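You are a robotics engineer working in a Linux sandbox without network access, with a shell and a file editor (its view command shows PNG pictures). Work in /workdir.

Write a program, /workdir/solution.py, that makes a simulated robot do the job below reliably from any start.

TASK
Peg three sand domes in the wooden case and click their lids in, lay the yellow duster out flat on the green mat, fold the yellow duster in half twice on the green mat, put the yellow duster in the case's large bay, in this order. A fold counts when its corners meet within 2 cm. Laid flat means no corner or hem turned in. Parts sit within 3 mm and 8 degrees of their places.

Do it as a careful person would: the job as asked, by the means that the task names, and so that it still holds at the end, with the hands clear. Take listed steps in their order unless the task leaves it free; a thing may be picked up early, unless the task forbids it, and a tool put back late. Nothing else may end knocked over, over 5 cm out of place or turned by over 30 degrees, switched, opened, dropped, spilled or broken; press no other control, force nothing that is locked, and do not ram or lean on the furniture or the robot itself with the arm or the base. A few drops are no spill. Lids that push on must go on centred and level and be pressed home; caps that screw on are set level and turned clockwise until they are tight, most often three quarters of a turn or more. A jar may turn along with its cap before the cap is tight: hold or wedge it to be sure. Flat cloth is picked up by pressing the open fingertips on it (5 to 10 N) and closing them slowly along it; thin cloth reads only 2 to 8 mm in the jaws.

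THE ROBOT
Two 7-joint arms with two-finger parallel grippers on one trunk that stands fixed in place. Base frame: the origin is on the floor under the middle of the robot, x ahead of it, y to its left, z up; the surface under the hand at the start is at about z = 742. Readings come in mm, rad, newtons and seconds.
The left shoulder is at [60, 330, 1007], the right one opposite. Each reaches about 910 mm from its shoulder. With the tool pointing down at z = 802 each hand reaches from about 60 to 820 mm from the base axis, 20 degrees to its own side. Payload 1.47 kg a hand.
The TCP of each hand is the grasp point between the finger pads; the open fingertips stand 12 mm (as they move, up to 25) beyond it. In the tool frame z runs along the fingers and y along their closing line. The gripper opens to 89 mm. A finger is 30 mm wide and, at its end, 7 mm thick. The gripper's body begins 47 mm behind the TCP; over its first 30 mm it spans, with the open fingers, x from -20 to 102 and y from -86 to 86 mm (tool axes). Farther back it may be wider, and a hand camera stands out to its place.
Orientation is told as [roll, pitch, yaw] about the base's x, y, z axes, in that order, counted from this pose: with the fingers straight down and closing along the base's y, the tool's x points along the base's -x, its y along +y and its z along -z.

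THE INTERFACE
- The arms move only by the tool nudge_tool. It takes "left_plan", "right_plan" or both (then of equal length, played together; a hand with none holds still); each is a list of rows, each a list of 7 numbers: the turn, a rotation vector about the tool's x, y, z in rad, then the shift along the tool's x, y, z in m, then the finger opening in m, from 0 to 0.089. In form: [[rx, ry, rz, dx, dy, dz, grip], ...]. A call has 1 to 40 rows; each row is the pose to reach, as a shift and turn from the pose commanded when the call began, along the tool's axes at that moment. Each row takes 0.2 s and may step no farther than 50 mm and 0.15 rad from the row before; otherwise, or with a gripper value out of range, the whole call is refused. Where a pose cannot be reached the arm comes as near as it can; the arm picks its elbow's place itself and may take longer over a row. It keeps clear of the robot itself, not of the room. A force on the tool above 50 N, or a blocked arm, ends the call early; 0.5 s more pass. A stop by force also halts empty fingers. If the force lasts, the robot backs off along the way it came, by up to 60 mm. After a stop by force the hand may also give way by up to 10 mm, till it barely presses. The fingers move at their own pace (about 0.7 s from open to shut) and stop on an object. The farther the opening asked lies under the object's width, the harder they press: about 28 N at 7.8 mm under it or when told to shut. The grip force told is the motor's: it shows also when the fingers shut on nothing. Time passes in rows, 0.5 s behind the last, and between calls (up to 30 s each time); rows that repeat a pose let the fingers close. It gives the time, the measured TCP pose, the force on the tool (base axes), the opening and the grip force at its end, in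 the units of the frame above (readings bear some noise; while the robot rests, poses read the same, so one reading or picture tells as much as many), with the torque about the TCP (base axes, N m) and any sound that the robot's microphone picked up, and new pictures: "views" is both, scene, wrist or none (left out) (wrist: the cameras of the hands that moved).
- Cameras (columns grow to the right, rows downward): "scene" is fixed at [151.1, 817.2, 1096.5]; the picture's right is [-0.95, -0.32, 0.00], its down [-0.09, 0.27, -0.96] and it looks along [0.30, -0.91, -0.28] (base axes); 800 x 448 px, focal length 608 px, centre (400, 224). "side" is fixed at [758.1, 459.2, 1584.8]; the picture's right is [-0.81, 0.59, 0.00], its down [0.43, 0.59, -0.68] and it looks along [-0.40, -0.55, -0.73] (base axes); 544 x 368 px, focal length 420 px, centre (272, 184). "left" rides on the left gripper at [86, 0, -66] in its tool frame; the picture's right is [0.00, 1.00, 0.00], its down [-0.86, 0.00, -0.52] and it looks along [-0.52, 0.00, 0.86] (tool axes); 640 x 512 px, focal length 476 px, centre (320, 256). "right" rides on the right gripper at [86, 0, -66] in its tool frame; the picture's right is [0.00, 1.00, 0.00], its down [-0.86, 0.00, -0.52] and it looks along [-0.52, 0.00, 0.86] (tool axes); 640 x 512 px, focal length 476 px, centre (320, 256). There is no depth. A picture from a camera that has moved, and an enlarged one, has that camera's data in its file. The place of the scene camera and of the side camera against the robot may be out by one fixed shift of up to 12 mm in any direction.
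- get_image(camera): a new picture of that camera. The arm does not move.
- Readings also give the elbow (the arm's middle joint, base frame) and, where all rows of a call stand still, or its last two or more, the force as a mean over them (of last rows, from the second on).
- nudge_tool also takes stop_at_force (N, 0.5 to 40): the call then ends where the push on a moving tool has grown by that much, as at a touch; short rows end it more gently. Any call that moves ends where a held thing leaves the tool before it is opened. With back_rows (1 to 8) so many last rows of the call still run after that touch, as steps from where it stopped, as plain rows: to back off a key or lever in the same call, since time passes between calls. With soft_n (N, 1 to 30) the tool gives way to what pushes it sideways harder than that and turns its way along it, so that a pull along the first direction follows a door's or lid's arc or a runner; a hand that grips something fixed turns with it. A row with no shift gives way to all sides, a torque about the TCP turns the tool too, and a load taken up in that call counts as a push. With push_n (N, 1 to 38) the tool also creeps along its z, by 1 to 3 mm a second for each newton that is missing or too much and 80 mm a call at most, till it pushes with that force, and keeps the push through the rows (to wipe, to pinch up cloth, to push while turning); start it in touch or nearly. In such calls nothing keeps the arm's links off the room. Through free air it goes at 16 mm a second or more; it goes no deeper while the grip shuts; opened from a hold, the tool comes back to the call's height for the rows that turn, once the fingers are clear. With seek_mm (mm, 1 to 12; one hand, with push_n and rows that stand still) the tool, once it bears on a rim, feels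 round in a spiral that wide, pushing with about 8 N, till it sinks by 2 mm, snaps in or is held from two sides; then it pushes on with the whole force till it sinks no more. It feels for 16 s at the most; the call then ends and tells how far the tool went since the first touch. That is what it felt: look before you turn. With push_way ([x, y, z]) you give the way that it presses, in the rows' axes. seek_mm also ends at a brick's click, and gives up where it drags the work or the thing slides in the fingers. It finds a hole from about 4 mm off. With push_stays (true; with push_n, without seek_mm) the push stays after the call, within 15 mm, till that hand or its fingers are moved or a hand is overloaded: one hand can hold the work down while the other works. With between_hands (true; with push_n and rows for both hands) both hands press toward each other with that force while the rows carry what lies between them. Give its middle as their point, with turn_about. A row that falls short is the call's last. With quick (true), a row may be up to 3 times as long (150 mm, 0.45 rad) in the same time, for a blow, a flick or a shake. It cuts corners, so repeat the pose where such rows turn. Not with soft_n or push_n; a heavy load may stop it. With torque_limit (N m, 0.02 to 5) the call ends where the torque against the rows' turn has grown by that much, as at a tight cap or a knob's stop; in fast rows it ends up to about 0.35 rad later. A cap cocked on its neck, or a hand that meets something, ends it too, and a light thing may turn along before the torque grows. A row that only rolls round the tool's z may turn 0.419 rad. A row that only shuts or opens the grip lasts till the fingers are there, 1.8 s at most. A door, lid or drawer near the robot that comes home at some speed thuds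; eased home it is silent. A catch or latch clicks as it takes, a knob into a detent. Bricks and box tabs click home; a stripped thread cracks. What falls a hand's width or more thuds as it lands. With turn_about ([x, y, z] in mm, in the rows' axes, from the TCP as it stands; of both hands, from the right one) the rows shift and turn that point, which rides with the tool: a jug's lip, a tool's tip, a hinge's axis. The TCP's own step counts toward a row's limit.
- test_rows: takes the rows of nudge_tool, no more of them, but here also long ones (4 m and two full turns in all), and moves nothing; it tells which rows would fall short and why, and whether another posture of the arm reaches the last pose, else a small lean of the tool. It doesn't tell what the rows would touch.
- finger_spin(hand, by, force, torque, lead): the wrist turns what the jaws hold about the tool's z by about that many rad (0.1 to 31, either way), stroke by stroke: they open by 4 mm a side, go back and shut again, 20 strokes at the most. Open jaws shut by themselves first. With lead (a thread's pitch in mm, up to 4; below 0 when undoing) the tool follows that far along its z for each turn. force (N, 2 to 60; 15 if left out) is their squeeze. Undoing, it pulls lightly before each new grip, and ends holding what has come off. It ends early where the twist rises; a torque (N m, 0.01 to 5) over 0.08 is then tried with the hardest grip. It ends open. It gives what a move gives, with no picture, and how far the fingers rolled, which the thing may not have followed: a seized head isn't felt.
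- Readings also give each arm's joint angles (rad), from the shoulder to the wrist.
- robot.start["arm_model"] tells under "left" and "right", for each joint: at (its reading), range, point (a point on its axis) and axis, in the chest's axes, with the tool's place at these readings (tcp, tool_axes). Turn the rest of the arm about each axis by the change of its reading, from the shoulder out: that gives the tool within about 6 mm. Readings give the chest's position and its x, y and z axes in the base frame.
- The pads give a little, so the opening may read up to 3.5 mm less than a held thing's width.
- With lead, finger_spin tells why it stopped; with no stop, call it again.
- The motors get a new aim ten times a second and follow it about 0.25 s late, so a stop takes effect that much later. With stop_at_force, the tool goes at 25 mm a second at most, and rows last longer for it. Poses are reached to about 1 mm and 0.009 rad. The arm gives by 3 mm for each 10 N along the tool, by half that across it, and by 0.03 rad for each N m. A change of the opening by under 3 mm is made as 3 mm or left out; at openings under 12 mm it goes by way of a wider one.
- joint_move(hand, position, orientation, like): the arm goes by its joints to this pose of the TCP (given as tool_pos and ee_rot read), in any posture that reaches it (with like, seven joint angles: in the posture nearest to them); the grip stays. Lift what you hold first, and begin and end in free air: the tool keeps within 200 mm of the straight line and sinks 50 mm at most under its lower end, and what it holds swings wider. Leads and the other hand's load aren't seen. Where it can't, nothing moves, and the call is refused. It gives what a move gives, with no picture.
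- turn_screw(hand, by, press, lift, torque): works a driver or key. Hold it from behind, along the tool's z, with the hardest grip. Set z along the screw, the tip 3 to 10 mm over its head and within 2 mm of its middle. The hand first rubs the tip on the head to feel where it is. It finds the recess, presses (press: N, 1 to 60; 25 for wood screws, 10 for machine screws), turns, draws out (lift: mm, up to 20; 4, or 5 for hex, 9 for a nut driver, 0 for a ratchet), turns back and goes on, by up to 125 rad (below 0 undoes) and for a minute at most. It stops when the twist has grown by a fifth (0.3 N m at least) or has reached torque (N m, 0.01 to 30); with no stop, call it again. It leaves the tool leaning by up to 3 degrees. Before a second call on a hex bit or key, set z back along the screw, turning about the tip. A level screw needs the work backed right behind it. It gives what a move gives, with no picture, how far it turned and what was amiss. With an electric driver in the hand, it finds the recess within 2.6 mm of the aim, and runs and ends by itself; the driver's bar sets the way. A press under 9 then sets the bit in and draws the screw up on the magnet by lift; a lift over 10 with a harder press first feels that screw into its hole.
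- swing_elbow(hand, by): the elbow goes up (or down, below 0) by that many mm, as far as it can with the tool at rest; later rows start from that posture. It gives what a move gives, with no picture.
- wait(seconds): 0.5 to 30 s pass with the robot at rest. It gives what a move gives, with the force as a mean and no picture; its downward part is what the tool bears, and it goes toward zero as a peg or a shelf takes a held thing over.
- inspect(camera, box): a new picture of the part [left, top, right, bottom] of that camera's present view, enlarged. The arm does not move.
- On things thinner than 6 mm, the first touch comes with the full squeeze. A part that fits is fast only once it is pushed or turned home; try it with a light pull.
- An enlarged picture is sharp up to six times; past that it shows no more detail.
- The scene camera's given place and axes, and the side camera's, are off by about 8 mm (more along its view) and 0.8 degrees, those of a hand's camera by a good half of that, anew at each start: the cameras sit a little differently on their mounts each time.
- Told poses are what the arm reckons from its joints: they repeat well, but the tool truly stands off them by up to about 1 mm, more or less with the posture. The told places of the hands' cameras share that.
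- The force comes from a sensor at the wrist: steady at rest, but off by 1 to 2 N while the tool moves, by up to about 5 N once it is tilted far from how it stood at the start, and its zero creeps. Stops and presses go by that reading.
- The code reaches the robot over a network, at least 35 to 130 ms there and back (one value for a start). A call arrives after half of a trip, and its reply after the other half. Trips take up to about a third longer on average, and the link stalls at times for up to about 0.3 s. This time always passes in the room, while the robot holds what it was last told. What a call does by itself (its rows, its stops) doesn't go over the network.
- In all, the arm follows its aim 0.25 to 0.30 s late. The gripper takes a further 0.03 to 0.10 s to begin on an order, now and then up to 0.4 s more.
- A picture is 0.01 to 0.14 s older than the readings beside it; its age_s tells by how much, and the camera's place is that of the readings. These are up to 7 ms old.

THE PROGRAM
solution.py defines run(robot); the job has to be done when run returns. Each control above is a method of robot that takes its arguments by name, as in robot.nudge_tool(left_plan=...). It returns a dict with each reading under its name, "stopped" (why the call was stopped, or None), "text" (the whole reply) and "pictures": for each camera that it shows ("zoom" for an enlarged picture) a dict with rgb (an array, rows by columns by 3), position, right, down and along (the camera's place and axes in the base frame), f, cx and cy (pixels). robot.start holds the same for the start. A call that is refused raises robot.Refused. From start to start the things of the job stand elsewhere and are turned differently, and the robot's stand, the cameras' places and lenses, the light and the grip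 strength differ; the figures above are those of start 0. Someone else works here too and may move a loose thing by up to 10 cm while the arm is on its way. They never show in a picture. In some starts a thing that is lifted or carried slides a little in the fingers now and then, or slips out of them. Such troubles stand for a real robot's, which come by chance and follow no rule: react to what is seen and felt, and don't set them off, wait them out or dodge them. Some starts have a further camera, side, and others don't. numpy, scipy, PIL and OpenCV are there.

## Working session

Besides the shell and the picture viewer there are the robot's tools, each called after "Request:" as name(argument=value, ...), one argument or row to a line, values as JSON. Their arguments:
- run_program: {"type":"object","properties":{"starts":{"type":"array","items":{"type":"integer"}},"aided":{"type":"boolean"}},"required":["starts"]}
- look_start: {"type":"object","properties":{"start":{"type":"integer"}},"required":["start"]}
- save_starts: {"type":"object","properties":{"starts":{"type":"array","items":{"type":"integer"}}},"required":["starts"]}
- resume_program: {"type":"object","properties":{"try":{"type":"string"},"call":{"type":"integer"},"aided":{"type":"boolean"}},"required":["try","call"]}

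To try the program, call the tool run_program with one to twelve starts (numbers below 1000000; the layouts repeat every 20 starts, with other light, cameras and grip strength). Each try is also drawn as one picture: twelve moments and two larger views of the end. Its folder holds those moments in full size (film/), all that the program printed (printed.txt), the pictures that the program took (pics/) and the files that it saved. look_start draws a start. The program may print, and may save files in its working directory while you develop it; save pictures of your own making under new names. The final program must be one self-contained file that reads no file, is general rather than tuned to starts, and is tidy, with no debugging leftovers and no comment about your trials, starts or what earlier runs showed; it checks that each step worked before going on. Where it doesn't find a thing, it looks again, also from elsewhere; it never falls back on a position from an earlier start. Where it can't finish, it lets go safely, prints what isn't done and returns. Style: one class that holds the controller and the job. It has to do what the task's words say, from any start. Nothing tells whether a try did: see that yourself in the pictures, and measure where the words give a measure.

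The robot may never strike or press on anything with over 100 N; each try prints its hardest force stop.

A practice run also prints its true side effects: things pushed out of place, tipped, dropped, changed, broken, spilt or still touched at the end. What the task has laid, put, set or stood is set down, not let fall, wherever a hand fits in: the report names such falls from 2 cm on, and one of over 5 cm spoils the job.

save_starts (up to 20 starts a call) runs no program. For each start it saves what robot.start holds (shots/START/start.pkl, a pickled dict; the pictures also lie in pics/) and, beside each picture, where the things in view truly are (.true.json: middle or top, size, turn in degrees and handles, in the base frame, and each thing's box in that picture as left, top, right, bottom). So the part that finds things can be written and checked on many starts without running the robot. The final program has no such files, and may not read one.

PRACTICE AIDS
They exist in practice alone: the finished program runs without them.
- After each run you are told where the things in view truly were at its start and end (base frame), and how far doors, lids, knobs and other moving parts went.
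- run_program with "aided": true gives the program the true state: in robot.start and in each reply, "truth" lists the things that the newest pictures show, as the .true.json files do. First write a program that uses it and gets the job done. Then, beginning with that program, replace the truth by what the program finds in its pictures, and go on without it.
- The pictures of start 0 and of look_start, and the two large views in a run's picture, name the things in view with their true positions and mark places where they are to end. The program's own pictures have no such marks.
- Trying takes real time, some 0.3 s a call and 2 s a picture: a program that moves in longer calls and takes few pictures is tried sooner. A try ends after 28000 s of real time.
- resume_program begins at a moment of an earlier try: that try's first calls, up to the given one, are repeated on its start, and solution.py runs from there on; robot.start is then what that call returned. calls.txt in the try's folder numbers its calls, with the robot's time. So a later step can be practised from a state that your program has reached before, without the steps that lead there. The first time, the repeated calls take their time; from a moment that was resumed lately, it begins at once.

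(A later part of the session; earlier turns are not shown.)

```bash
cd /workdir && cat src/b_motion.py
```

```text
    def __init__(self, robot):
        self.robot = robot
        self.reply = robot.start
        model = self.reply['arm_model']
        self.shoulder = {h: np.add(self.reply['chest position'], model[h]['point'][0]) for h in HANDS}
        self.sense = {h: np.sign(model[h]['axis'][0][2]) for h in HANDS}
        self.place, self.attitude, self.grip = {}, {}, {}
        for h in HANDS:
            self.sync(h, rewind=True)
            self.grip[h] = 0.0 if self.read(h, 'finger_force') > 3 else min(89.0, float(self.read(h, 'width')))
        self.wall = self.shoulder['right'][1] - 160
        self.case = None
        self.side = 320.0
        self.truth, self.shots, self.t0 = robot.start.get('truth'), 0, time.time()  #dbg

    # ------------------------------------------------------------------ the arms' geometry

    def read(self, hand, name):
        return np.array(self.reply[f'{hand}_{name}'], float)

    def easy_yaw(self, hand, place):
        """The yaw that leaves the last joint in the middle of its range."""
        return bearing(np.asarray(place)[:2] - self.shoulder[hand][:2]) - np.pi

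    def arm(self, hand, places, attitudes):
        """Where the arm lies for an array of tool poses, with its elbow up."""
        shoulder, axes = self.shoulder[hand], axes_of(attitudes)
        z = axes[..., 2]
        hand_balls = places[:, None] + HAND_BALLS[:, :3] @ axes.transpose(0, 2, 1)
        flange = hand_balls[:, -1]
        offset = unit((flange - shoulder) * [1, 1, 0])
        for _ in range(3):
            offset = unit(offset - z * (offset * z).sum(1, keepdims=True))
            wrist = flange - 76 * offset
            span, out = norm(wrist - shoulder), unit((wrist - shoulder) * [1, 1, 0])
            rise = np.arcsin((wrist - shoulder)[:, 2] / span) + np.arccos(
                np.clip((UPPER_ARM ** 2 + span ** 2 - FOREARM ** 2) / (2 * UPPER_ARM * span), -1, 1))
            elbow = shoulder + UPPER_ARM * (out * np.cos(rise)[:, None] + UP * np.sin(rise)[:, None])
            dip = np.arctan2((wrist - elbow)[:, 2], ((wrist - elbow) * out).sum(1)) - 0.222
            forearm = out * np.cos(dip)[:, None] + UP * np.sin(dip)[:, None]
            bend = np.arctan2((z * out).sum(1) * np.sin(dip) - z[:, 2] * np.cos(dip), (z * forearm).sum(1))
            offset = np.where(bend[:, None] > 0.15, forearm, out)
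        offset = unit(flange - wrist)
        guess = bearing(places - shoulder) - np.pi - attitudes[:, 0]
        roll = guess + wrap(np.arctan2(-(offset * axes[..., 1]).sum(1), (offset * axes[..., 0]).sum(1)) - guess)
        links = [wrist, (2 * wrist + elbow) / 3, (wrist + 2 * elbow) / 3, elbow, (elbow + shoulder) / 2]
        return SimpleNamespace(axes=axes, balls=np.concatenate([hand_balls, np.stack(links, 1)], 1), wrist=wrist,
                               elbow=elbow, out=out, span=span, bend=bend, roll=roll)

    def wall_shortfall(self, hand, arm):
        """By how much the arm comes too near the wall beside the table."""
        ahead = ((arm.elbow - self.shoulder[hand]) * arm.out).sum(1)
        swung = self.shoulder[hand][1] + 0.6 * np.minimum(ahead - 52, 0) + 52 * arm.out[:, 1]
        nearest = np.min([(arm.balls[:, :6, 1] - RADII[:6]).min(1) - 25, arm.wrist[:, 1] - 152,
                          np.minimum(arm.elbow[:, 1], swung) - 152], 0)
        return np.maximum(self.wall - nearest, 0)

    def misfit(self, hand, places, attitudes):
        """Zero for tool poses that the arm reaches clear of the room, else about the mm that it lacks."""
        arm = self.arm(hand, places, attitudes)
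        edges = places[:, None] + HAND_EDGES @ arm.axes.transpose(0, 2, 1)
        lacks = [arm.span - 625, 190 - arm.span, 100 * (0.25 - arm.bend), 100 * (abs(arm.roll) - 2.8),
                 (self.ground(edges[..., :2], 15) + 8 - edges[..., 2]).max(1)]
        return np.maximum(lacks, 0).sum(0) + self.wall_shortfall(hand, arm)

    def ground(self, xy, margin):
        """The height of what stands at these places: the mat, the case's rim or its domes."""
        if self.case is None:
            return np.full(xy.shape[:-1], TABLE)
        local = self.in_case(xy)
        inside = (abs(local) < CASE_HALF + margin).all(-1)
        domes = (abs(local - [-112, 0]) < np.array([21, 91]) + margin).all(-1)
        return np.where(domes, 792.0, np.where(inside, CASE_TOP, TABLE))

    def in_case(self, xy):
        ahead = heading(self.case[2])
        return (np.asarray(xy) - self.case[:2]) @ np.stack([ahead, perp(ahead)], 1)

    def from_case(self, x, y):
        ahead = heading(self.case[2])
        return self.case[:2] + x * ahead + y * perp(ahead)

    def best_pose(self, hand, tip, yaw, lean=(0, 0), leans=LEANS, flat=True):
        """The pose that fits and leans most nearly as asked, with the fingertips (flat: their lowest edge) at tip."""
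        for options in (np.array([lean], float), leans):
            attitudes = np.c_[np.full(len(options), yaw), options]
            axes = axes_of(attitudes)
            places = tip - axes @ FINGERTIP + flat * UP * (15 * abs(axes[:, 2, :1]) + 5 * abs(axes[:, 2, 1:2]))
            lack = self.misfit(hand, places, attitudes)
            cost = norm(options - lean) + 0.1 * lack
            k = np.argmin(cost)
            if lack[k] == 0:
                break
        return SimpleNamespace(place=places[k], attitude=attitudes[k], lack=lack[k], cost=cost[k])

    def arms_gap(self, left, right):
        a, b = (self.arm(h, p.place[None], p.attitude[None]).balls[0] for h, p in zip(HANDS, (left, right)))
        return (norm(a[:, None] - b) - RADII[:, None] - RADII).min()

    # ------------------------------------------------------------------ motion

    def sync(self, hand, rewind=False):
        """Takes the measured pose for the commanded one; with rewind, the yaw's whole turns come from the joints."""
        self.place[hand] = self.read(hand, 'tool_pos')
        if rewind:
            yaw = self.easy_yaw(hand, self.place[hand]) - self.sense[hand] * self.read(hand, 'joint angles')[6]
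        else:
            yaw = self.attitude[hand][0]
        self.attitude[hand] = attitude_of(self.tool_axes(hand), yaw)

    def tool_axes(self, hand):
        return Rotation.from_euler('xyz', self.read(hand, 'ee_rot')).as_matrix() @ DOWN

    def fingertip(self, hand):
        return self.place[hand] + axes_of(self.attitude[hand]) @ FINGERTIP

    def play(self, ways, step=45.0, hold=0, **options):
        """Takes the hands through their waypoints (place, attitude, opening; None keeps a value) together."""
        turn = 0.13
        if options.get('quick'):
            step, turn = 90.0, 0.33
        now = {h: (self.place[h], self.attitude[h], self.grip[h]) for h in ways}
        poses = {h: [] for h in ways}
        for points in zip(*ways.values()):
            goal = {h: [old if new is None else np.array(new, float) for old, new in zip(now[h], point)]
                    for h, point in zip(ways, points)}
            rows = max(1, *(int(np.ceil(max(norm(goal[h][0] - now[h][0]) / step,
                                            1.08 * norm(goal[h][1] - now[h][1]) / turn))) for h in ways))
            for h, s in itertools.product(ways, np.arange(1, rows + 1) / rows):
                poses[h].append((now[h][0] + s * (goal[h][0] - now[h][0]), now[h][1] + s * (goal[h][1] - now[h][1]),
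                                 float(goal[h][2])))
            now = goal
        for h in ways:
            poses[h] += poses[h][-1:] * hold
        for first in range(0, max(map(len, poses.values())), 40):
            self.nudge({h: poses[h][first:first + 40] for h in ways}, options)
            if self.reply['stopped']:
                if 'stop_at_force' in options:
                    return
                raise Trouble(self.reply['stopped'])

    def nudge(self, poses, options):
        plans = {}
        for h, rows in poses.items():
            back = axes_of(self.attitude[h]).T
            plans[h + '_plan'] = [[*map(float, Rotation.from_matrix(back @ axes_of(o)).as_rotvec()),
                                   *map(float, back @ (p - self.place[h]) / 1000), g / 1000] for p, o, g in rows]
        self.reply = self.robot.nudge_tool(**plans, **options)
        self.watch()  #dbg
        worst = 0
        for h, rows in poses.items():
            self.place[h], self.attitude[h], self.grip[h] = rows[-1]
            off = norm(self.place[h] - self.read(h, 'tool_pos'))
            turned = angle_between(axes_of(self.attitude[h]), self.tool_axes(h))
            felt = self.reply['stopped'] or 'push_n' in options
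            if felt or off > 1.5 or turned > 0.02:
                if not felt and (off > 6 or turned > 0.03): self.log('short', h, round(off, 1), round(turned, 3), self.notes())  #dbg
                self.sync(h)
            worst = max(worst, 0 if felt else off + 100 * turned)
        if worst > 30:
            raise Trouble('a hand fell short of its aim')

    def shift(self, hands, by, grip=None, **options):
        self.play({h: [(self.place[h] + by, None, grip)] for h in hands}, **options)

    def free_pose(self, hand, place, attitude):
        """The pose, or one near it that fits: leant about the fingertips, and moved off the wall if need be."""
        pose = self.best_pose(hand, place + axes_of(attitude) @ FINGERTIP, attitude[0], attitude[1:], flat=False)
        aside = self.wall_shortfall(hand, self.arm(hand, pose.place[None], pose.attitude[None]))[0]
        return pose.place + [aside, aside, 0], pose.attitude

    def travel(self, goals, height=0.0):
        """Brings hands to (place, attitude, opening) through free air, no lower than height on the way."""
        ways = {}
        for h, (place, attitude, grip) in goals.items():
            start, end = (at(p, max(p[2], height)) for p in (self.place[h], place))
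            ways[h] = [(*self.free_pose(h, start + s * (end - start), self.attitude[h] + s * (attitude - self.attitude[h])),
                        grip if s else None) for s in np.linspace(0, 1, 5)] + [(place, attitude, grip)]
        if all(place[2] >= height for place, _, _ in goals.values()):
            ways = {h: way[:-2] + way[-1:] for h, way in ways.items()}
        if all(self.place[h][2] >= height for h in goals):
            ways = {h: way[1:] for h, way in ways.items()}
        self.play(ways, quick=True, hold=1)

    def posture(self, hand, place, attitude):
        """Goes to a pose by the joints, ending with the elbow up and the shoulder half turned."""
        arm = self.arm(hand, place[None], attitude[None])
        way, sense = bearing(arm.out[0]), self.sense[hand]
        first = 0.5 * way + 0.1 if hand == 'right' else way
        like = [sense * first, 0.0, sense * (way - first), 2.0, 0.0, 1.2, sense * arm.roll[0]]
        angles = Rotation.from_matrix(axes_of(attitude) @ DOWN).as_euler('xyz')
        self.reply = self.robot.joint_move(hand=hand, position=place.tolist(), orientation=angles.tolist(),
                                           like=[float(q) for q in like])
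        self.watch()  #dbg
        self.sync(hand, rewind=True)
        if self.reply['stopped']:
            raise Trouble(self.reply['stopped'])

    def view_pose(self, hand, aim, distance, yaw, tilt=0.0):
        """The pose that fits and has the camera look at aim from that far, as nearly as it can from straight above
        (or tilted by so much, with the tool more upright)."""
        lean = (tilt - CAMERA_TILT) * heading(yaw)
        attitudes = np.c_[np.full(len(LEANS) + 1, yaw), np.r_[[lean], LEANS]]
        axes = axes_of(attitudes)
        places = aim - axes @ (CAMERA + distance * np.array([-np.sin(CAMERA_TILT), 0, np.cos(CAMERA_TILT)]))
        k = np.argmin(norm(attitudes[:, 1:] - lean) + 0.1 * self.misfit(hand, places, attitudes))
        return places[k], attitudes[k]

    def picture(self, camera, name=None):
        reply = self.robot.get_image(camera=camera)
        pic = {k: np.asarray(v) if k == 'rgb' else np.asarray(v, float) for k, v in reply['pictures'][camera].items()
               if k in ('rgb', 'position', 'right', 'down', 'along', 'f', 'cx', 'cy')}
        self.truth = reply.get('truth', self.truth)  #dbg
        if name: self.keep(pic, name + '_' + camera)  #dbg
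        return pic
```

```bash
cd /workdir && cat src/c_vision.py src/c_fit.py
```

```text
    # ------------------------------------------------------------------ pictures

    @staticmethod
    def tints(pic, blur=1.0):
        """How much redder and bluer than the mat each pixel is, and its log brightness against the mat's."""
        log = np.log(cv2.GaussianBlur(pic['rgb'].astype(np.float32), (0, 0), blur) + 3)
        red, blue = log[..., 0] - log[..., 1], log[..., 2] - log[..., 1]
        lit = log[..., 1] > np.log(35)
        mat = lit & (red < np.percentile(red[lit], 4) + 0.12)
        return red - np.median(red[mat]), blue - np.median(blue[mat]), log[..., 1] - np.median(log[..., 1][mat])

    def duster_mask(self, pic):
        red, blue, _ = self.tints(pic)
        yellow = ((blue < -0.33) & (red > 0.25) & (red < 0.62 - 0.08 * blue)).astype(np.uint8)
        count, labels = cv2.connectedComponents(cv2.morphologyEx(yellow, cv2.MORPH_OPEN, np.ones((6, 6), np.uint8)))
        deep = np.bincount(labels[(blue < -0.65) & (labels > 0)], minlength=count)
        if deep.max() < 300:
            return None
        mask = (labels == deep.argmax()).astype(np.uint8)
        rim = yellow | ((blue < -0.08) & (red > 0.42) & (red < 0.6))
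        for _ in range(7):
            mask = cv2.dilate(mask, np.ones((3, 3), np.uint8)) & rim
        return cv2.morphologyEx(mask, cv2.MORPH_CLOSE, np.ones((3, 3), np.uint8))

    def duster_shape(self, pic, z=TABLE + 2):
        """The duster's outline seen from above, in steps of 2 mm anticlockwise, with its tips."""
        mask = self.duster_mask(pic)
        if mask is None:
            return None
        pixels = max(cv2.findContours(mask, cv2.RETR_EXTERNAL, cv2.CHAIN_APPROX_NONE)[0], key=cv2.contourArea)[:, 0]
        points = on_plane(pic, pixels, z)[:, :2]
        points = sum(np.roll(points, k, 0) for k in (-1, 0, 1)) / 3
        area = cv2.contourArea(points.astype(np.float32), True)
        ring = np.r_[points, points[:1]][::1 if area > 0 else -1]
        run = np.r_[0, np.cumsum(norm(np.diff(ring, axis=0)))]
        line = np.stack([np.interp(np.arange(0, run[-1] - 1, 2.0), run, ring[:, k]) for k in (0, 1)], 1)
        cut = ~self.in_view(pic, pixels)
        return SimpleNamespace(line=line, area=abs(area), centre=line.mean(0), tips=self.tips(line),
                               cut=points[cut].mean(0) if cut.sum() > 3 else None)

    @staticmethod
    def in_view(pic, pixels):
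        """Which pixels of a hand camera lie clear of the picture's border and of the open fingers."""
        height, width = pic['rgb'].shape[:2]
        u, v = pixels[..., 0], pixels[..., 1]
        x, y = abs(u - pic['cx']) / pic['f'], (v - pic['cy']) / pic['f']
        return (u > 1) & (v > 1) & (u < width - 2) & (v < height - 2) & ~((y > 0.225) & (x > np.maximum(0.46 - 0.35 * (y - 0.225), 0.39)))

    @staticmethod
    def tips(line):
        """The outline's sharp bends, each with its two straight edges and how well it passes for a real corner."""
        count = len(line)
        before, after = np.roll(line, 14, 0) - line, np.roll(line, -14, 0) - line
        angles = np.arctan2(cross(after, before), (before * after).sum(1)) % (2 * np.pi)
        least = np.min([np.roll(angles, k) for k in range(-8, 9)], 0)
        found = []
        for i in np.flatnonzero((angles < 2.4) & (angles <= least)):
            edges = []
            for way in (1, -1):
                points = line[(i + way * np.arange(3, min(170, count // 2))) % count]
                n = 8
                while n < len(points) and abs(cross(points[:n] - points[0], unit(points[n] - points[0]))).max() < 2.5 + 0.02 * n:
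                    n += 1
                near = points[:max(8, min(n - 4, 35))]
                along = np.linalg.svd(near - near.mean(0))[2][0]
                edges.append(SimpleNamespace(through=near.mean(0), length=2.0 * n + 4, points=points,
                                             along=along * np.sign(along @ (near[-1] - near[0]))))
            a, b = edges
            angle = np.arctan2(cross(a.along, b.along), a.along @ b.along) % (2 * np.pi)
            corner = line[i]
            if abs(angle - np.pi / 2) < 0.7:
                corner = a.through + a.along * cross(b.through - a.through, b.along) / cross(a.along, b.along)
            blunt = norm(line - corner).min()
            real = (np.exp(-((angle - np.pi / 2) / 0.22) ** 2 - (max(blunt - 3, 0) / 4) ** 2)
                    * min(1, min(a.length, b.length) / 60))
            found.append(SimpleNamespace(index=i, point=line[i], corner=corner, angle=angles[i], edges=edges, real=real,
                                         blunt=blunt, inward=unit(unit(before[i]) + unit(after[i]))))
        return found

    def square_of(self, shape):
        """The four-sided figure that the outline follows: its corners, and how far the outline leaves it."""
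        corners = cv2.boxPoints(cv2.minAreaRect(shape.line.astype(np.float32))).astype(float)
        corners = corners[::1 if cross(corners[1] - corners[0], corners[2] - corners[1]) > 0 else -1]
        for _ in range(2):
            along = unit(np.roll(corners, -1, 0) - corners)
            inside = cross(along, shape.line[:, None] - corners)
            sides = []
            for k in range(4):
                points = shape.line[abs(inside).argmin(1) == k]
                if len(points) < 20:
                    return None
                x = cv2.fitLine(points.astype(np.float32), cv2.DIST_HUBER, 0, 0.01, 0.01)[:, 0].astype(float)
                sides.append((x[2:], x[:2]))
            if any(abs(cross(sides[k - 1][1], sides[k][1])) < 0.5 for k in range(4)):
                return None
            corners = np.array([p + u * cross(q - p, v) / cross(u, v) for (p, u), (q, v) in zip(sides, np.roll(sides, 1, 0))])
        inside = cross(unit(np.roll(corners, -1, 0) - corners), shape.line[:, None] - corners)
        return SimpleNamespace(corners=corners, centre=corners.mean(0), sides=norm(np.roll(corners, -1, 0) - corners),
                               wavy=abs(inside).min(1).max(), blunt=norm(shape.line[:, None] - corners).min(0),
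                               skew=abs(norm(corners[0] - corners[2]) - norm(corners[1] - corners[3])))


    # ------------------------------------------------------------------ fitting turned things to pictures

    @staticmethod
    def outline(solid, slant):
        """The edges of an upright solid that show from (sin slant, 0, cos slant): points and their tangents."""
        key = round(slant / 0.04)
        if key not in solid.outlines:
            eye = np.array([np.sin(key * 0.04), 0, np.cos(key * 0.04)])
            turn = np.linspace(0, 2 * np.pi, 181)
            out = np.outer(np.cos(turn), np.cross([0, 1, 0], eye)) + np.outer(np.sin(turn), [0, 1, 0])
            loops = [np.c_[r * heading(turn).T, np.full(len(turn), z)] for r, z in solid.rings]
            for part in solid.parts:
                r, z = part[np.argmax(np.c_[norm(out[:, :2]), out[:, 2]] @ part.T, 1)].T
                loops.append(np.c_[r[:, None] * unit(out[:, :2]), z])
            points, tangents = [], []
            for loop in loops:
                run = np.r_[0, np.cumsum(norm(np.diff(loop, axis=0)))]
                marks = np.linspace(0, run[-1], int(run[-1] / solid.step), endpoint=False)
                here, ahead, behind = (np.stack([np.interp(marks + d, run, c, period=run[-1]) for c in loop.T], 1)
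                                       for d in (0, 0.3, -0.3))
                fresh = np.all([norm(here[:, None] - p).min(1) > 0.55 * solid.step for p in points] + [marks >= 0], 0)
                points.append(here[fresh] if fresh.any() else here[:1])
                tangents.append((ahead - behind)[fresh] if fresh.any() else (ahead - behind)[:1])
            points, tangents = np.concatenate(points), unit(np.concatenate(tangents))
            ray = points[:, None] + np.linspace(0.3, 2.5 * solid.radius, 70)[:, None] * eye
            hidden = sum((norm(ray[..., :2]) < np.interp(ray[..., 2], p[:, 1], p[:, 0], 0, 0) - 0.1).any(1) for p in solid.parts)
            solid.outlines[key] = points[hidden == 0], tangents[hidden == 0]
        return solid.outlines[key]

    def edges_of(self, solid, pic, centre, axis):
        """A solid's edges as offsets from its middle, their pixels, and their normals in the picture."""
        eye = unit(pic['position'] - centre)
        side = unit(np.cross(axis, eye + 1e-5))
        frame = np.stack([np.cross(side, axis), side, axis])
        points, tangents = (v @ frame for v in self.outline(solid, np.arccos(np.clip(eye @ axis, -1, 1))))
        pixels = project(pic, centre + points)
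        return points, pixels, unit(project(pic, centre + points + 0.1 * tangents) - pixels) @ [[0, 1], [-1, 0]]

    def likely_poses(self, solid, pics, guess, reach):
        """Tries the solid at every tilt and at every shift within reach; gives the best few (middle, axis)."""
        scores, sights = 0, []
        for pic in pics:
            cell = 0.4 * solid.step
            size, half = pic['f'] * cell / norm(guess - pic['position']), int(reach / cell)
            small = cv2.resize(np.sqrt(pic['rgb'].astype(np.float32)), None, None, 1 / size, 1 / size, cv2.INTER_AREA)
            dx, dy = (cv2.Sobel(small, -1, *d) / 8 for d in ((1, 0), (0, 1)))
            slopes = np.stack([norm(dx * np.cos(a) + dy * np.sin(a)) for a in np.arange(8) * np.pi / 8])
            sharp = np.maximum(slopes - 0.7 * np.roll(slopes, 4, 0), 0)
            pad = half + int(1.5 * solid.radius / cell) + 3
            marks = np.pad(sharp / (sharp + 0.35) - 0.3, ((0, 0), (pad, pad), (pad, pad)))
            windows = np.lib.stride_tricks.sliding_window_view(marks, (2 * half + 1,) * 2, (1, 2))
            best, pixels = [], []
            for axis in solid.axes:
                _, uv, normals = self.edges_of(solid, pic, guess, axis)
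                u, v = np.clip(np.round((uv + 0.5) / size - 0.5).astype(int) + pad - half, 0, np.array(windows.shape[2:0:-1]) - 1).T
                votes = windows[np.round(bearing(normals) * 8 / np.pi).astype(int) % 8, v, u].sum(0)
                best.append(votes.max())
                pixels.append((np.array(np.unravel_index(votes.argmax(), votes.shape))[::-1] - half) * size)
            scores = scores + np.array(best)
            sights.append(unit(rays(pic, project(pic, guess) + np.array(pixels))))
        found = []
        for k in np.argsort(-scores):
            if len(found) < 5 and all(solid.axes[k] @ axis < 0.96 for _, axis in found):
                across = [np.eye(3) - np.outer(s[k], s[k]) for s in sights]
                centre = np.linalg.solve(sum(across) + 1e-3 * np.eye(3), sum(a @ p['position'] for a, p in zip(across, pics)) + 1e-3 * guess)
                found.append((centre, solid.axes[k]))
        return found

    def refine(self, solid, pics, centre, axis, give=5.0, tilt_give=0.3):
        """Draws a solid's pose onto the pictures' edges, from a pose that is right within give (mm) and tilt_give.
        Each camera may stand a little off its told place."""
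        first, first_axis, slips = centre, axis, np.zeros((len(pics), 3))
        for reach in solid.step * np.array([1.2, 1.0, 0.7, 0.5, 0.35, 0.25, 0.2, 0.2]):
            weights = 1 / np.r_[np.broadcast_to(give, 3), [tilt_give] * 3, [0.25] * slips.size]
            rows = [np.c_[np.diag(weights), weights * np.r_[first - centre, np.cross(axis, first_axis), -slips.ravel()]],
                    np.r_[0, 0, 0, 100 * axis, np.zeros(slips.size + 1)][None]]
            matches = []
            for k, pic in enumerate(pics):
                points, pixels, normals = self.edges_of(solid, pic, centre + slips[k], axis)
                scale = pic['f'] / ((centre - pic['position']) @ pic['along'])
                off, weight = self.nearest_edges(pic, pixels, normals, reach * scale, max(1.0, 0.07 * scale))
                across = normals[:, :1] * pic['right'] + normals[:, 1:] * pic['down']
                across = across - pic['along'] * (across * rays(pic, pixels)).sum(1, keepdims=True)
                rows.append(np.c_[across, np.cross(points, across), np.kron(np.eye(len(pics))[k], across), off / scale]
                            * np.sqrt(weight)[:, None] / (2 * reach))
                matches.append(weight)
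            rows = np.concatenate(rows)
            move = np.linalg.lstsq(rows[:, :-1], rows[:, -1], rcond=None)[0]
            centre, axis, slips = centre + move[:3], Rotation.from_rotvec(move[3:6]).apply(axis), slips + move[6:].reshape(-1, 3)
        return SimpleNamespace(solid=solid, centre=centre, axis=axis, tilt=np.arccos(np.clip(axis[2], -1, 1)), slips=slips,
                               match=min(m.mean() for m in matches), score=sum((m - 0.25).sum() for m in matches))

    @staticmethod
    def nearest_edges(pic, pixels, normals, reach, gap):
        """How far along its normal each pixel's nearest edge lies, and how much (0 to 1) that edge is to be trusted."""
        if 'soft' not in pic:
            pic['soft'] = cv2.GaussianBlur(np.sqrt(pic['rgb'].astype(np.float32)), (0, 0), 1.0)
        steps = np.linspace(-2, 2, 33) * reach
        ahead, behind = (cv2.remap(pic['soft'], (pixels[:, None] + normals[:, None] * (steps[:, None] + d)).astype(np.float32),
                                   None, cv2.INTER_LINEAR, borderMode=cv2.BORDER_REPLICATE) for d in (gap, -gap))
        jump = norm(ahead - behind)
        peak = (jump[:, 1:-1] >= np.maximum(jump[:, :-2], jump[:, 2:])) * jump[:, 1:-1]
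        merit = peak ** 2 / (peak ** 2 + 0.6 ** 2) * np.exp(-(steps[1:-1] / reach) ** 2)
        return steps[1 + merit.argmax(1)], merit.max(1)

    def fit(self, solid, pics, guess, reach):
        """The pose of a solid that lies within reach of guess, and how well its edges match the pictures."""
        return max((self.refine(solid, pics, *pose) for pose in self.likely_poses(solid, pics, guess, reach)), key=lambda f: f.score)
```

```bash
cd /workdir && cat src/e_cloth.py
```

```text
    # ------------------------------------------------------------------ the duster: looking and pinching

    def rest_pose(self, hand):
        side = 1 if hand == 'left' else -1
        place = np.array([480.0, self.case[1] + 290 if side > 0 else max(self.wall + 230, self.case[1] - 400), 1040.0])
        return place, np.array([self.easy_yaw(hand, place), 0, 0]), 89

    def find_duster(self, name='top'):
        """Looks down on the mat beside the case, and again from elsewhere until the whole duster shows."""
        over = np.array([self.near_x + 160, self.case[1] - 345])
        for attempt in range(5):
            pose = self.view_pose('right', at(over, TABLE), 560, -1.5 * np.pi)
            self.travel({'left': self.rest_pose('left'), 'right': (*pose, 89)}, 860)
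            if abs(self.read('right', 'joint angles')[0]) > 1.2:
                self.posture('right', *pose)
            shape = self.duster_shape(self.picture('right', name))
            self.cloth_truth()  #dbg
            if shape is not None and shape.cut is None:
                return shape
            self.log('look again', None if shape is None else shape.cut)  #dbg
            aim = shape.cut if shape is not None else self.case[:2] + [100 * attempt - 100, -100]
            over = over + unit(aim - over) * 90
        raise Trouble('the duster is not to be seen whole')

    @staticmethod
    def spot(xy, ridge, inward, opening=40, play=0.0, lean=0.0, least=1.2, anchored=False, spread=False, stand=False):
        """A place to pinch: the way its ridge will run (give or take play), the way into the cloth, and the least
        thickness to expect. Anchored, the inner finger stays put; with spread the ridge is smoothed out afterwards."""
        return SimpleNamespace(xy=xy, ridge=ridge, inward=inward, opening=opening, play=play, lean=lean, least=least,
                               anchored=anchored, spread=spread, stand=stand)

    def pinch_poses(self, hand, spot):
        """The ways in which a hand can stand on a spot with its fingers' faces along the spot's ridge."""
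        found = []
        easy = self.easy_yaw(hand, spot.xy)
        tips = FINGERTIP - [0, 0, 13 * (spot.opening / 89) ** 2.5]
        fingers = tips + [[x, s * (spot.opening / 2 + y), z] for x in (-16, 16) for s in (-1, 1) for y, z in ((8, 0), (20, -25))]
        for half_turn, off in itertools.product((0, 1, -1), (0, 0.25, -0.25, 0.5, -0.5, 0.8, -0.8, 1.2, -1.2, 1.57)):
            if abs(off) <= spot.play:
                yaw = easy + wrap(spot.ridge - easy, np.pi) + half_turn * np.pi + off
                pose = self.best_pose(hand, at(spot.xy, TABLE), yaw, spot.lean * heading(spot.ridge + off),
                                      np.outer(np.arange(-12, 16) * -0.05, heading(yaw)))
                pose.cost = 2 * pose.cost + abs(off) + 0.15 * abs(yaw - easy)
                axes = axes_of(pose.attitude)
                pose.place = pose.place + axes @ (FINGERTIP - tips)
                outer = pose.place + fingers @ axes.T
                if pose.lack < 6 and (self.ground(outer[:, :2], 6) <= np.maximum(outer[:, 2], TABLE)).all():
                    found.append(pose)
        return sorted(found, key=lambda pose: pose.cost)[:5]

    def pinch(self, spots, poses, clear=45, force=8):
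        """Presses the open fingertips on the cloth, shuts them slowly along it and lifts it a little."""
        hands = list(spots)
        self.travel({h: (*self.free_pose(h, poses[h].place + UP * clear, poses[h].attitude), spots[h].opening) for h in hands}, 850)
        for h, spot in spots.items():
            spot.outer = -np.sign(axes_of(poses[h].attitude)[:2, 1] @ spot.inward)
        for attempt in range(3):
            openings = {h: min(spots[h].opening + 8 * attempt, 88) for h in hands}
            places = {h: poses[h].place + at(spots[h].inward * 4 * attempt, 0) for h in hands}
            self.play({h: [(places[h] + UP * 25, poses[h].attitude, openings[h]), (places[h] + UP * 5, None, None)]
                       for h in hands}, step=25)
            self.shift(hands, 0, push_n=force, hold=3)
            self.say('press', hands)  #dbg
            steps = int(max(openings.values()) // 9)
            self.play({h: [(self.place[h] + self.outward(h, spots[h]) * spots[h].anchored * (w - openings[h]) / 2, None, w)
                           for w in np.linspace(openings[h], 12, steps)[1:]] for h in hands}, hold=1, push_n=force)
            weak = hands
            for rise in (5, 0, 0):
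                self.play({h: [(self.place[h] + UP * rise, None, 7), (None, None, None), (None, None, 0)] for h in weak})
                self.say('shut', weak)  #dbg
                weak = [h for h in weak if self.read(h, 'finger_force') < 14]
                if not weak:
                    break
            self.lift(hands, 25)
            self.say('lifted', hands)  #dbg
            hands = [h for h in hands if self.read(h, 'width') < spots[h].least]
            if not hands:
                return
            self.log('MISS', hands)  #dbg
            thin = {h: spots[h] for h in hands if self.holds(h)}
            if thin:
                self.shift(thin, -UP * 24, step=13)
                self.spread(thin)
        raise Trouble('a pinch missed')

    def outward(self, hand, spot):
        return axes_of(self.attitude[hand])[:, 1] * spot.outer

    def lift(self, hands, by):
        """Raises the hands, also where something slips from them on the way."""
        try:
            self.shift(hands, UP * by, step=15)
        except Trouble as trouble:
            if 'left the tool' not in str(trouble):
                raise

    def holds(self, hand):
        return self.grip[hand] < 5 and self.read(hand, 'width') > 0.6

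    def spread(self, spots):
        """Undoes pinches: the fingers press and open, the outer one alone where the spot is to be spread outward."""
        self.shift(spots, 0, push_n=4, hold=3)
        self.play({h: [(self.place[h] + self.outward(h, spot) * spot.spread * w / 2, None, w)
                       for w in np.linspace(14, min(spot.opening + 8, 89), 4)] for h, spot in spots.items()}, hold=1, push_n=4)

    def release(self, spots, onward):
        """Lets go of cloth that lies: ridges are spread out, or else tipped over in the way of the drag."""
        spread = {h: spot for h, spot in spots.items() if spot.spread}
        rest = {h: spot for h, spot in spots.items() if not spot.spread and not spot.stand}
        stand = [h for h, spot in spots.items() if spot.stand]
        if spread:
            self.spread(spread)
        if stand:
            self.shift(stand, UP * 2, grip=16, hold=2)
        if rest:
            self.play({h: [(None, None, 20), (self.place[h] + UP * 6, None, None),
                           (self.place[h] + at(onward * spot.opening * 0.55, 9), None, None)] for h, spot in rest.items()}, step=14)
        self.lift(list(spots), 45)

    def let_go(self):
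        """Lays whatever cloth the hands still hold on the middle of the mat, opens them and lifts them clear."""
        holding = [h for h in HANDS if self.holds(h)]
        if len(holding) == 1 and self.fingertip(holding[0])[2] > TABLE + 120:
            other = HANDS[holding[0] == 'left']
            self.travel({other: self.rest_pose(other)}, 860)
            above = at([self.near_x + 170, self.left_y - 130], self.fingertip(holding[0])[2])
            pose = self.best_pose(holding[0], above, self.attitude[holding[0]][0])
            self.play({holding[0]: [(pose.place, pose.attitude, None)]}, step=35)
        for h in holding:
            tip = self.fingertip(h)
            pose = self.best_pose(h, at(tip, self.ground(tip[:2], 25) + 25), self.attitude[h][0])
            self.play({h: [(pose.place, pose.attitude, None)]}, step=35)
        for h in holding:
            self.shift([h], 0, grip=30, hold=1)
            self.lift([h], 45)

    # ------------------------------------------------------------------ the duster: laying

    def lay_by_one(self, spot):
        """Hangs the duster from one spot and drags it out on the mat, so that a corner trails on the left.
        Gives the place where the hand let go, or None if the spot is out of reach."""
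        start, end = np.array([self.near_x + 50, self.left_y - 15]), np.array([self.near_x + 290, self.left_y - 360])
        best = None
        for pose in self.pinch_poses('right', spot):
            yaw = pose.attitude[0]
            turn = np.clip(self.easy_yaw('right', end) - yaw, -1, 1)
            way = [self.best_pose('right', tip, yaw + turn * s) for s, tip in
                   ((0.2, at(spot.xy, TABLE + 230)), (1, at(start, TABLE + 455)),
                    (1, at((start + end) / 2, TABLE + 230)), (1, at(end, TABLE + 8)))]
            cost = pose.cost + sum(p.cost for p in way) / 4
            if max(p.lack for p in way) < 15 and (best is None or cost < best[0]):
                best = cost, pose, way
        if best is None:
            return None
        _, pose, way = best
        self.pinch({'right': spot}, {'right': pose}, clear=90)
        self.play({'right': [(p.place, p.attitude, None) for p in way[:2]]}, hold=2)
        self.play({'right': [(p.place, p.attitude, None) for p in way[2:]]}, step=38)
        self.say('laid', ['right'])  #dbg
        self.release({'right': spot}, unit(end - start))
        return end

    @staticmethod
    def lay(middle, angle, drag, length, longest=0.0, from_left=False, floor=TABLE, lean=0.0, clear=0.0):
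        """Where a two-handed lay ends, the way it is dragged, and the length that hangs below the hands."""
        return SimpleNamespace(middle=np.asarray(middle, float), angle=angle, drag=np.asarray(drag, float), length=length,
                               longest=longest, from_left=from_left, floor=floor, lean=lean, clear=clear)

    @staticmethod
    def stations(spots, lay, span):
        """The stations from the pinch up to where the cloth hangs, and from there down to where it lies."""
        middle, angle = (spots['left'].xy + spots['right'].xy) / 2, bearing(spots['left'].xy - spots['right'].xy)
        turn = wrap(lay.angle - angle)
        end = lay.middle - heading(lay.angle) * (span / 2 if lay.from_left else 0)
        hang = end - lay.drag * (lay.length + 30)
        top = lay.floor + lay.length + 22 + lay.clear
        up = [(middle + (hang - middle) * s ** 2, angle + turn * s, TABLE + 25 + (top - TABLE - 25) * min(1, 1.35 * s), turn * s)
              for s in (0.25, 0.5, 0.75, 1)]
        down = [(hang + (end - hang) * s, angle + turn, lay.floor + height, turn) for s, height in
                ((0, lay.length + 22), (0.33, lay.length * 0.7), (0.66, lay.length * 0.36), (0.93, 20), (1, 3))]
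        return up, down

    def pair_way(self, yaws, stations, span, lean):
        """Both hands' poses at stations (middle, direction from right to left, height, turn from the pinch)."""
        way = {}
        for h, sign in zip(HANDS, (1, -1)):
            if h in yaws:
                way[h] = [self.best_pose(h, at(middle + sign * heading(angle) * span / 2, z), yaws[h] + turn,
                                         -sign * lean * heading(angle)) for middle, angle, z, turn in stations]
        return way

    def plan_pair(self, spots, lay=None):
        """Chooses how two hands stand on their spots so that both can follow the whole lay; None if they cannot."""
        near = norm(spots['left'].xy - spots['right'].xy)
        choices = {}
        for h in HANDS:
            choices[h] = []
            for pose in self.pinch_poses(h, spots[h]):
                way = [pose]
                for part, span in enumerate((near, max(near, lay.longest - 15)) if lay else ()):
                    way += self.pair_way({h: pose.attitude[0]}, self.stations(spots, lay, span)[part], span, lay.lean)[h]
                if max(p.lack for p in way) < 15:
                    choices[h].append((pose.cost + np.mean([p.cost for p in way]), way))
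        best = None
        for (left_cost, left), (right_cost, right) in itertools.product(*choices.values()):
            gap = min(self.arms_gap(a, b) for a, b in zip(left, right))
            cost = left_cost + right_cost + max(20 - gap, 0) / 20
            if gap > -10 and (best is None or cost < best.cost):
                best = SimpleNamespace(cost=cost, gap=gap, spots=spots, lay=lay, poses={'left': left[0], 'right': right[0]})
        return best

    def lay_by_two(self, plan, slack=1.0):
        """Pinches, hangs the duster taut between the hands and drags it down onto its place.
        Gives the places where the hands let go."""
        spots, lay = plan.spots, plan.lay
        self.log('plan cost %.2f gap %.0f' % (plan.cost, plan.gap))  #dbg
        self.pinch(spots, plan.poses)
        yaws = {h: plan.poses[h].attitude[0] for h in HANDS}
        spots = {h: SimpleNamespace(xy=self.fingertip(h)[:2]) for h in HANDS}
        span = norm(spots['left'].xy - spots['right'].xy) - slack

        def follow(stations, **options):
            way = self.pair_way(yaws, stations, span, lay.lean)
            self.play({h: [(p.place, p.attitude, None) for p in way[h]] for h in HANDS}, **options)
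            if not all(self.holds(h) for h in HANDS):
                raise Trouble('the duster slipped')

        up = self.stations(spots, lay, max(span, lay.longest - 40))[0]
        follow(up, step=40, hold=1)
        self.say('up', HANDS)  #dbg
        if lay.longest > span:
            slack, span = span, lay.longest
            follow(up[-1:], stop_at_force=2.5)
            self.say('taut from %.0f to %.0f' % (slack, norm(self.fingertip('left') - self.fingertip('right'))), HANDS)  #dbg
            span = max(slack, norm(self.fingertip('left') - self.fingertip('right')) - 8)
        down = self.stations(spots, lay, span)[1]
        follow(down[:1], hold=2)
        if self.mode['film']: self.picture('scene', 'hang'); self.cloth_truth()  #dbg
        follow(down[1:], step=32)
        self.say('laid', HANDS)  #dbg
        ends = [self.fingertip(h)[:2] for h in HANDS]
        self.release(plan.spots, lay.drag)
        return ends

    def both_ways(self, a, b):
        """Two places as (left hand's, right hand's), the likelier order first."""
        middle = (a.point + b.point) / 2
        across = perp(sum(unit(middle - self.shoulder[h][:2]) for h in HANDS))
        return [(a, b), (b, a)][::1 if (a.point - b.point) @ across > 0 else -1]

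    # ------------------------------------------------------------------ the duster: unfolding

    def tip_near(self, shape, index):
        """The outline's tip at this index, or a blunt one made there."""
        point = shape.line[index]
        near = [t for t in shape.tips if norm(t.point - point) < 22]
        if not near:
            near = [SimpleNamespace(index=index, point=point, real=0.0, blunt=10.0, inward=unit(shape.centre - point))]
            shape.tips += near
        return min(near, key=lambda t: norm(t.point - point))

    def plan_ends(self, shape, head):
        """A lay by the corner that trailed behind one hand and by the duster's other end."""
        first = self.tip_near(shape, np.argmax(norm(shape.line - head)))
        last = self.tip_near(shape, np.argmax(norm(shape.line - first.point)))
        for left, right in self.both_ways(first, last):
            across = unit(left.point - right.point)
            spots = {h: self.spot(t.point + unit(t.inward + s * across) * 28, bearing(across), s * across, play=1.57)
                     for h, t, s in (('left', left, -1), ('right', right, 1))}
            plan = self.plan_pair(spots, self.lay([self.near_x + 25, self.left_y - 20], np.pi / 2, [-1, 0], 0.92 * self.side,
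                                                  1.35 * self.side, from_left=True))
            if plan:
                plan.trust = [0.8 if t is first else 0.35 for t in (left, right)]
                return plan
        return None

    def plan_hem(self, shape, ends, trust):
        """A lay by two neighbouring corners. What trails farthest behind two hands is a true corner, and so is
        a tip where a hand held one; the outline's other tips may be where a fold meets a hem."""
        openness = np.clip((shape.area / self.side ** 2 - 0.5) / 0.3, 0.25, 1)
        known = []
        if ends is not None:
            across = unit(ends[0] - ends[1])
            known = [(self.tip_near(shape, np.argmax(shape.line[:, 0])), 1.0)]
            for end, way, value in zip(ends, (across, -across), trust):
                known.append((self.tip_near(shape, np.argmax(shape.line @ way - 0.7 * norm(shape.line - end))), value))
        for tip in shape.tips:
            tip.trust = max([openness * tip.real] + [value + 0.2 * tip.real for t, value in known if t is tip])
        found = []
        for a, b in itertools.permutations(shape.tips, 2):
            between = np.roll(shape.line, -a.index, 0)[:(b.index - a.index) % len(shape.line)]
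            chord = norm(b.point - a.point)
            if 0.6 * self.side < chord < 1.12 * self.side and 2 * len(between) < 1.4 * chord:
                bow = abs(cross(between - a.point, unit(b.point - a.point))).max()
                found.append((a.trust + b.trust - bow / 80 - max(abs(chord - 0.97 * self.side) - 20, 0) / 100, a, b))
        for score, a, b in sorted(found, key=lambda f: -f[0]):
            self.log('hem', np.round(a.point), np.round(b.point), round(score, 2))  #dbg
            inward = perp(unit(b.point - a.point))
            for left, right in self.both_ways(a, b) if score > 0.7 else []:
                across = unit(left.point - right.point)
                spots = {'left': self.corner_spot(left, -across, inward), 'right': self.corner_spot(right, across, inward)}
                plan = self.plan_pair(spots, self.lay([self.near_x + 15, self.left_y - self.side / 2], np.pi / 2, [-1, 0],
                                                      self.side, self.side))
                if plan:
                    plan.trust = [min(0.8, 0.8 * t.trust) for t in (left, right)]
                    return plan
        return None

    def corner_spot(self, tip, along, inward):
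        if tip.real > 0.5:
            return self.spot(tip.corner + along * 26 + inward * 12, bearing(inward), along, play=0.5, spread=True)
        into = unit(tip.inward + inward + 1.5 * along)
        return self.spot(tip.point + into * 29, bearing(inward), into, play=1.2, spread=True)

    def single_spots(self, shape):
        """Spots to hang the duster from: the outline's far tips, then any part of its rim."""
        for tip in sorted(shape.tips, key=lambda t: -norm(t.point - shape.centre) * self.random.uniform(0.6, 1)):
            yield self.spot(tip.point + tip.inward * 26, bearing(tip.inward), tip.inward, play=1.57)
        for point in sorted(shape.line[::15], key=lambda p: norm(p - [450, self.left_y - 150])):
            inward = unit(shape.centre - point)
            yield self.spot(point + inward * 26, bearing(inward), inward, play=1.57)

    def pull_hem(self, square, way):
        """Presses two fingertips on the corners of the hem that faces this way, and draws them outward and apart."""
        k = int(np.argmax((square.corners + np.roll(square.corners, -1, 0)) @ way))
        corners = np.roll(square.corners, -k, 0)
        inward = perp(unit(corners[1] - corners[0]))
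        ends = [SimpleNamespace(point=p, blunt=b) for p, b in zip(corners[:2], np.roll(square.blunt, -k))]
        left, right = self.both_ways(*ends)[0]
        across = unit(left.point - right.point)
        spots = {h: self.spot(end.point + unit(inward - s * across) * (17 + end.blunt), bearing(inward), inward, 0, play=0.8)
                 for h, end, s in (('left', left, 1), ('right', right, -1))}
        plan = self.plan_pair(spots)
        if plan is None:
            return False
        room = corners[:2, 0].min() - self.near_x + 5 if way[0] < 0 else self.near_x + 420 - corners[:2, 0].max()
        onward = -inward * np.clip(room, 0, 65)
        apart = across * (max(square.sides[k - 2] - square.sides[k], 0) + left.blunt + right.blunt + 8) / 2
        self.travel({h: (*self.free_pose(h, p.place + UP * 45, p.attitude), 0) for h, p in plan.poses.items()}, 850)
        self.play({h: [(p.place + UP * 5, p.attitude, None)] for h, p in plan.poses.items()}, step=22)
        self.shift(HANDS, 0, push_n=4, hold=3)
        self.say('press', HANDS)  #dbg
        ways = {}
        for h, s in zip(HANDS, (1, -1)):
            start = plan.poses[h]
            end = self.best_pose(h, at(spots[h].xy + onward + s * apart, TABLE), start.attitude[0], start.attitude[1:],
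                                 np.outer(np.arange(-15, 16) * 0.05, heading(start.attitude[0])))
            ways[h] = [(self.place[h] + end.place - start.place, end.attitude, None)]
        self.play(ways, step=12, hold=1, push_n=4)
        self.say('pulled', HANDS)  #dbg
        self.lift(HANDS, 45)
        return True

    @staticmethod
    def flaw(square):
        """By how many mm the outline falls short of that of a flat rectangle."""
        if square is None or square.sides.min() < 0.8 * square.sides.max() or square.sides.max() < 270:
            return np.inf
        return max(square.wavy, square.blunt.max() - 2, abs(square.sides[:2] - square.sides[2:]).max(), square.skew / 5)

    def flatten(self):
        """Works the duster open by turns of hanging and dragging it, then smooths it; gives its outline."""
        head, ends, trust, tries, pulls = None, None, None, 0, 0
        for _ in range(self.mode['rounds']):
            try:
                shape = self.find_duster()
                square = self.square_of(shape)
                flaw = self.flaw(square) if shape.area > 0.8 * self.side ** 2 else np.inf
                self.log('ROUND after %.0f' % flaw, 'area', round(shape.area), square and ('sides', np.round(square.sides).tolist(), 'wavy', round(square.wavy), 'blunt', np.round(square.blunt).tolist(), 'skew', round(square.skew)))  #dbg
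                if flaw < 7 + pulls:
                    return square
                if flaw < 45 and pulls < 4 and self.pull_hem(square, np.array([(-1) ** pulls, 0])):
                    self.log('DO pull')  #dbg
                    pulls, ends = pulls + 1, None
                    continue
                tries = 0 if shape.area > 0.7 * self.side ** 2 else tries
                if head is not None:
                    plan, slack = self.plan_ends(shape, head), 25
                else:
                    plan, slack = self.plan_hem(shape, ends, trust) if tries < 3 else None, 4
                self.log('DO', 'one' if plan is None else 'hem' if head is None else 'ends')  #dbg
                head, ends, pulls = None, None, 0
                if plan:
                    tries += 1
                    ends, trust = self.lay_by_two(plan, slack), plan.trust
                else:
                    tries = 0
                    head = next((end for end in map(self.lay_by_one, self.single_spots(shape)) if end is not None), None)
            except Trouble as trouble:
                self.log('TROUBLE', trouble)  #dbg
                self.let_go()
        return None

    # ------------------------------------------------------------------ the duster: folding and stowing

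    def middle_spots(self, square, k, lean=0.0, **options):
        """Spots at the ends of the line that halves sides k and k + 2."""
        c = np.roll(square.corners, -k, 0)
        ends = [SimpleNamespace(point=p) for p in ((c[0] + c[1]) / 2, (c[2] + c[3]) / 2)]
        left, right = self.both_ways(*ends)[0]
        across = unit(left.point - right.point)
        return {h: self.spot(end.point - s * across * 17, bearing(across), -s * across, lean=-s * lean, **options)
                for h, end, s in (('left', left, 1), ('right', right, -1))}

    def first_fold(self, square):
        """Lays the halved duster aslant, so that its short middle line lies across both arms' reach."""
        plans = []
        for x, angle, k in itertools.product((0, 40), (2.3, 2.5, 2.8), (0, 1)):
            along, drag = heading(angle), -perp(heading(angle))
            width, length = square.sides[k::2].mean() / 2, square.sides[1 - k::2].mean()
            reach = (length * abs(along) + width * abs(drag)) / 2
            centre = np.array([max(self.mat_x + 20 + reach[0], self.near_x + 110) + x, self.left_y + 40 - reach[1]])
            strip = SimpleNamespace(corners=np.array([centre + (a * along * length + b * drag * width) / 2
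                                                      for a, b in ((1, 1), (1, -1), (-1, -1), (-1, 1))]))
            after = self.plan_second_fold(strip)
            plan = self.plan_pair(self.middle_spots(square, k), self.lay(centre + drag * (width / 2 - 20), angle, drag, width))
            if plan and after:
                plans.append((plan.cost + after.cost, plan))
        if not plans:
            raise Trouble('the first fold is out of reach')
        self.lay_by_two(min(plans, key=lambda p: p[0])[1])

    def plan_second_fold(self, strip):
        c = strip.corners
        spots = self.middle_spots(strip, int(norm(c[2] - c[1]) > norm(c[1] - c[0])), 0.15, least=3.0, stand=True)
        middle = np.array([self.near_x + 90, self.left_y - 75])
        return self.plan_pair(spots, self.lay(middle, np.pi / 2 - 0.25, -heading(-0.25), self.side / 2 - 10, floor=TABLE + 3, lean=0.15))

    def second_fold(self, strip):
        plan = self.plan_second_fold(strip)
        if plan is None:
            raise Trouble('the second fold is out of reach')
        return self.lay_by_two(plan), plan.lay.drag

    def stow(self, ends, drag):
        """Takes the ridges that the last fold left standing, and drags the duster down into the bay."""
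        across = unit(ends[0] - ends[1])
        spots = {h: self.spot(end, bearing(across), -drag, self.mode['stow'], lean=-0.15 * s, least=3.0, anchored=True)
                 for h, end, s in zip(HANDS, ends, (1, -1))}
        plan = self.plan_pair(spots, self.lay(self.from_case(BAY_OFFSET + 72, 0), self.case[2] + np.pi / 2, heading(self.case[2]),
                                              self.side / 2 - 25, floor=CASE_FLOOR + 3, lean=0.12, clear=60))
        if plan is None:
            raise Trouble('the bay is out of reach')
        self.lay_by_two(plan)
```

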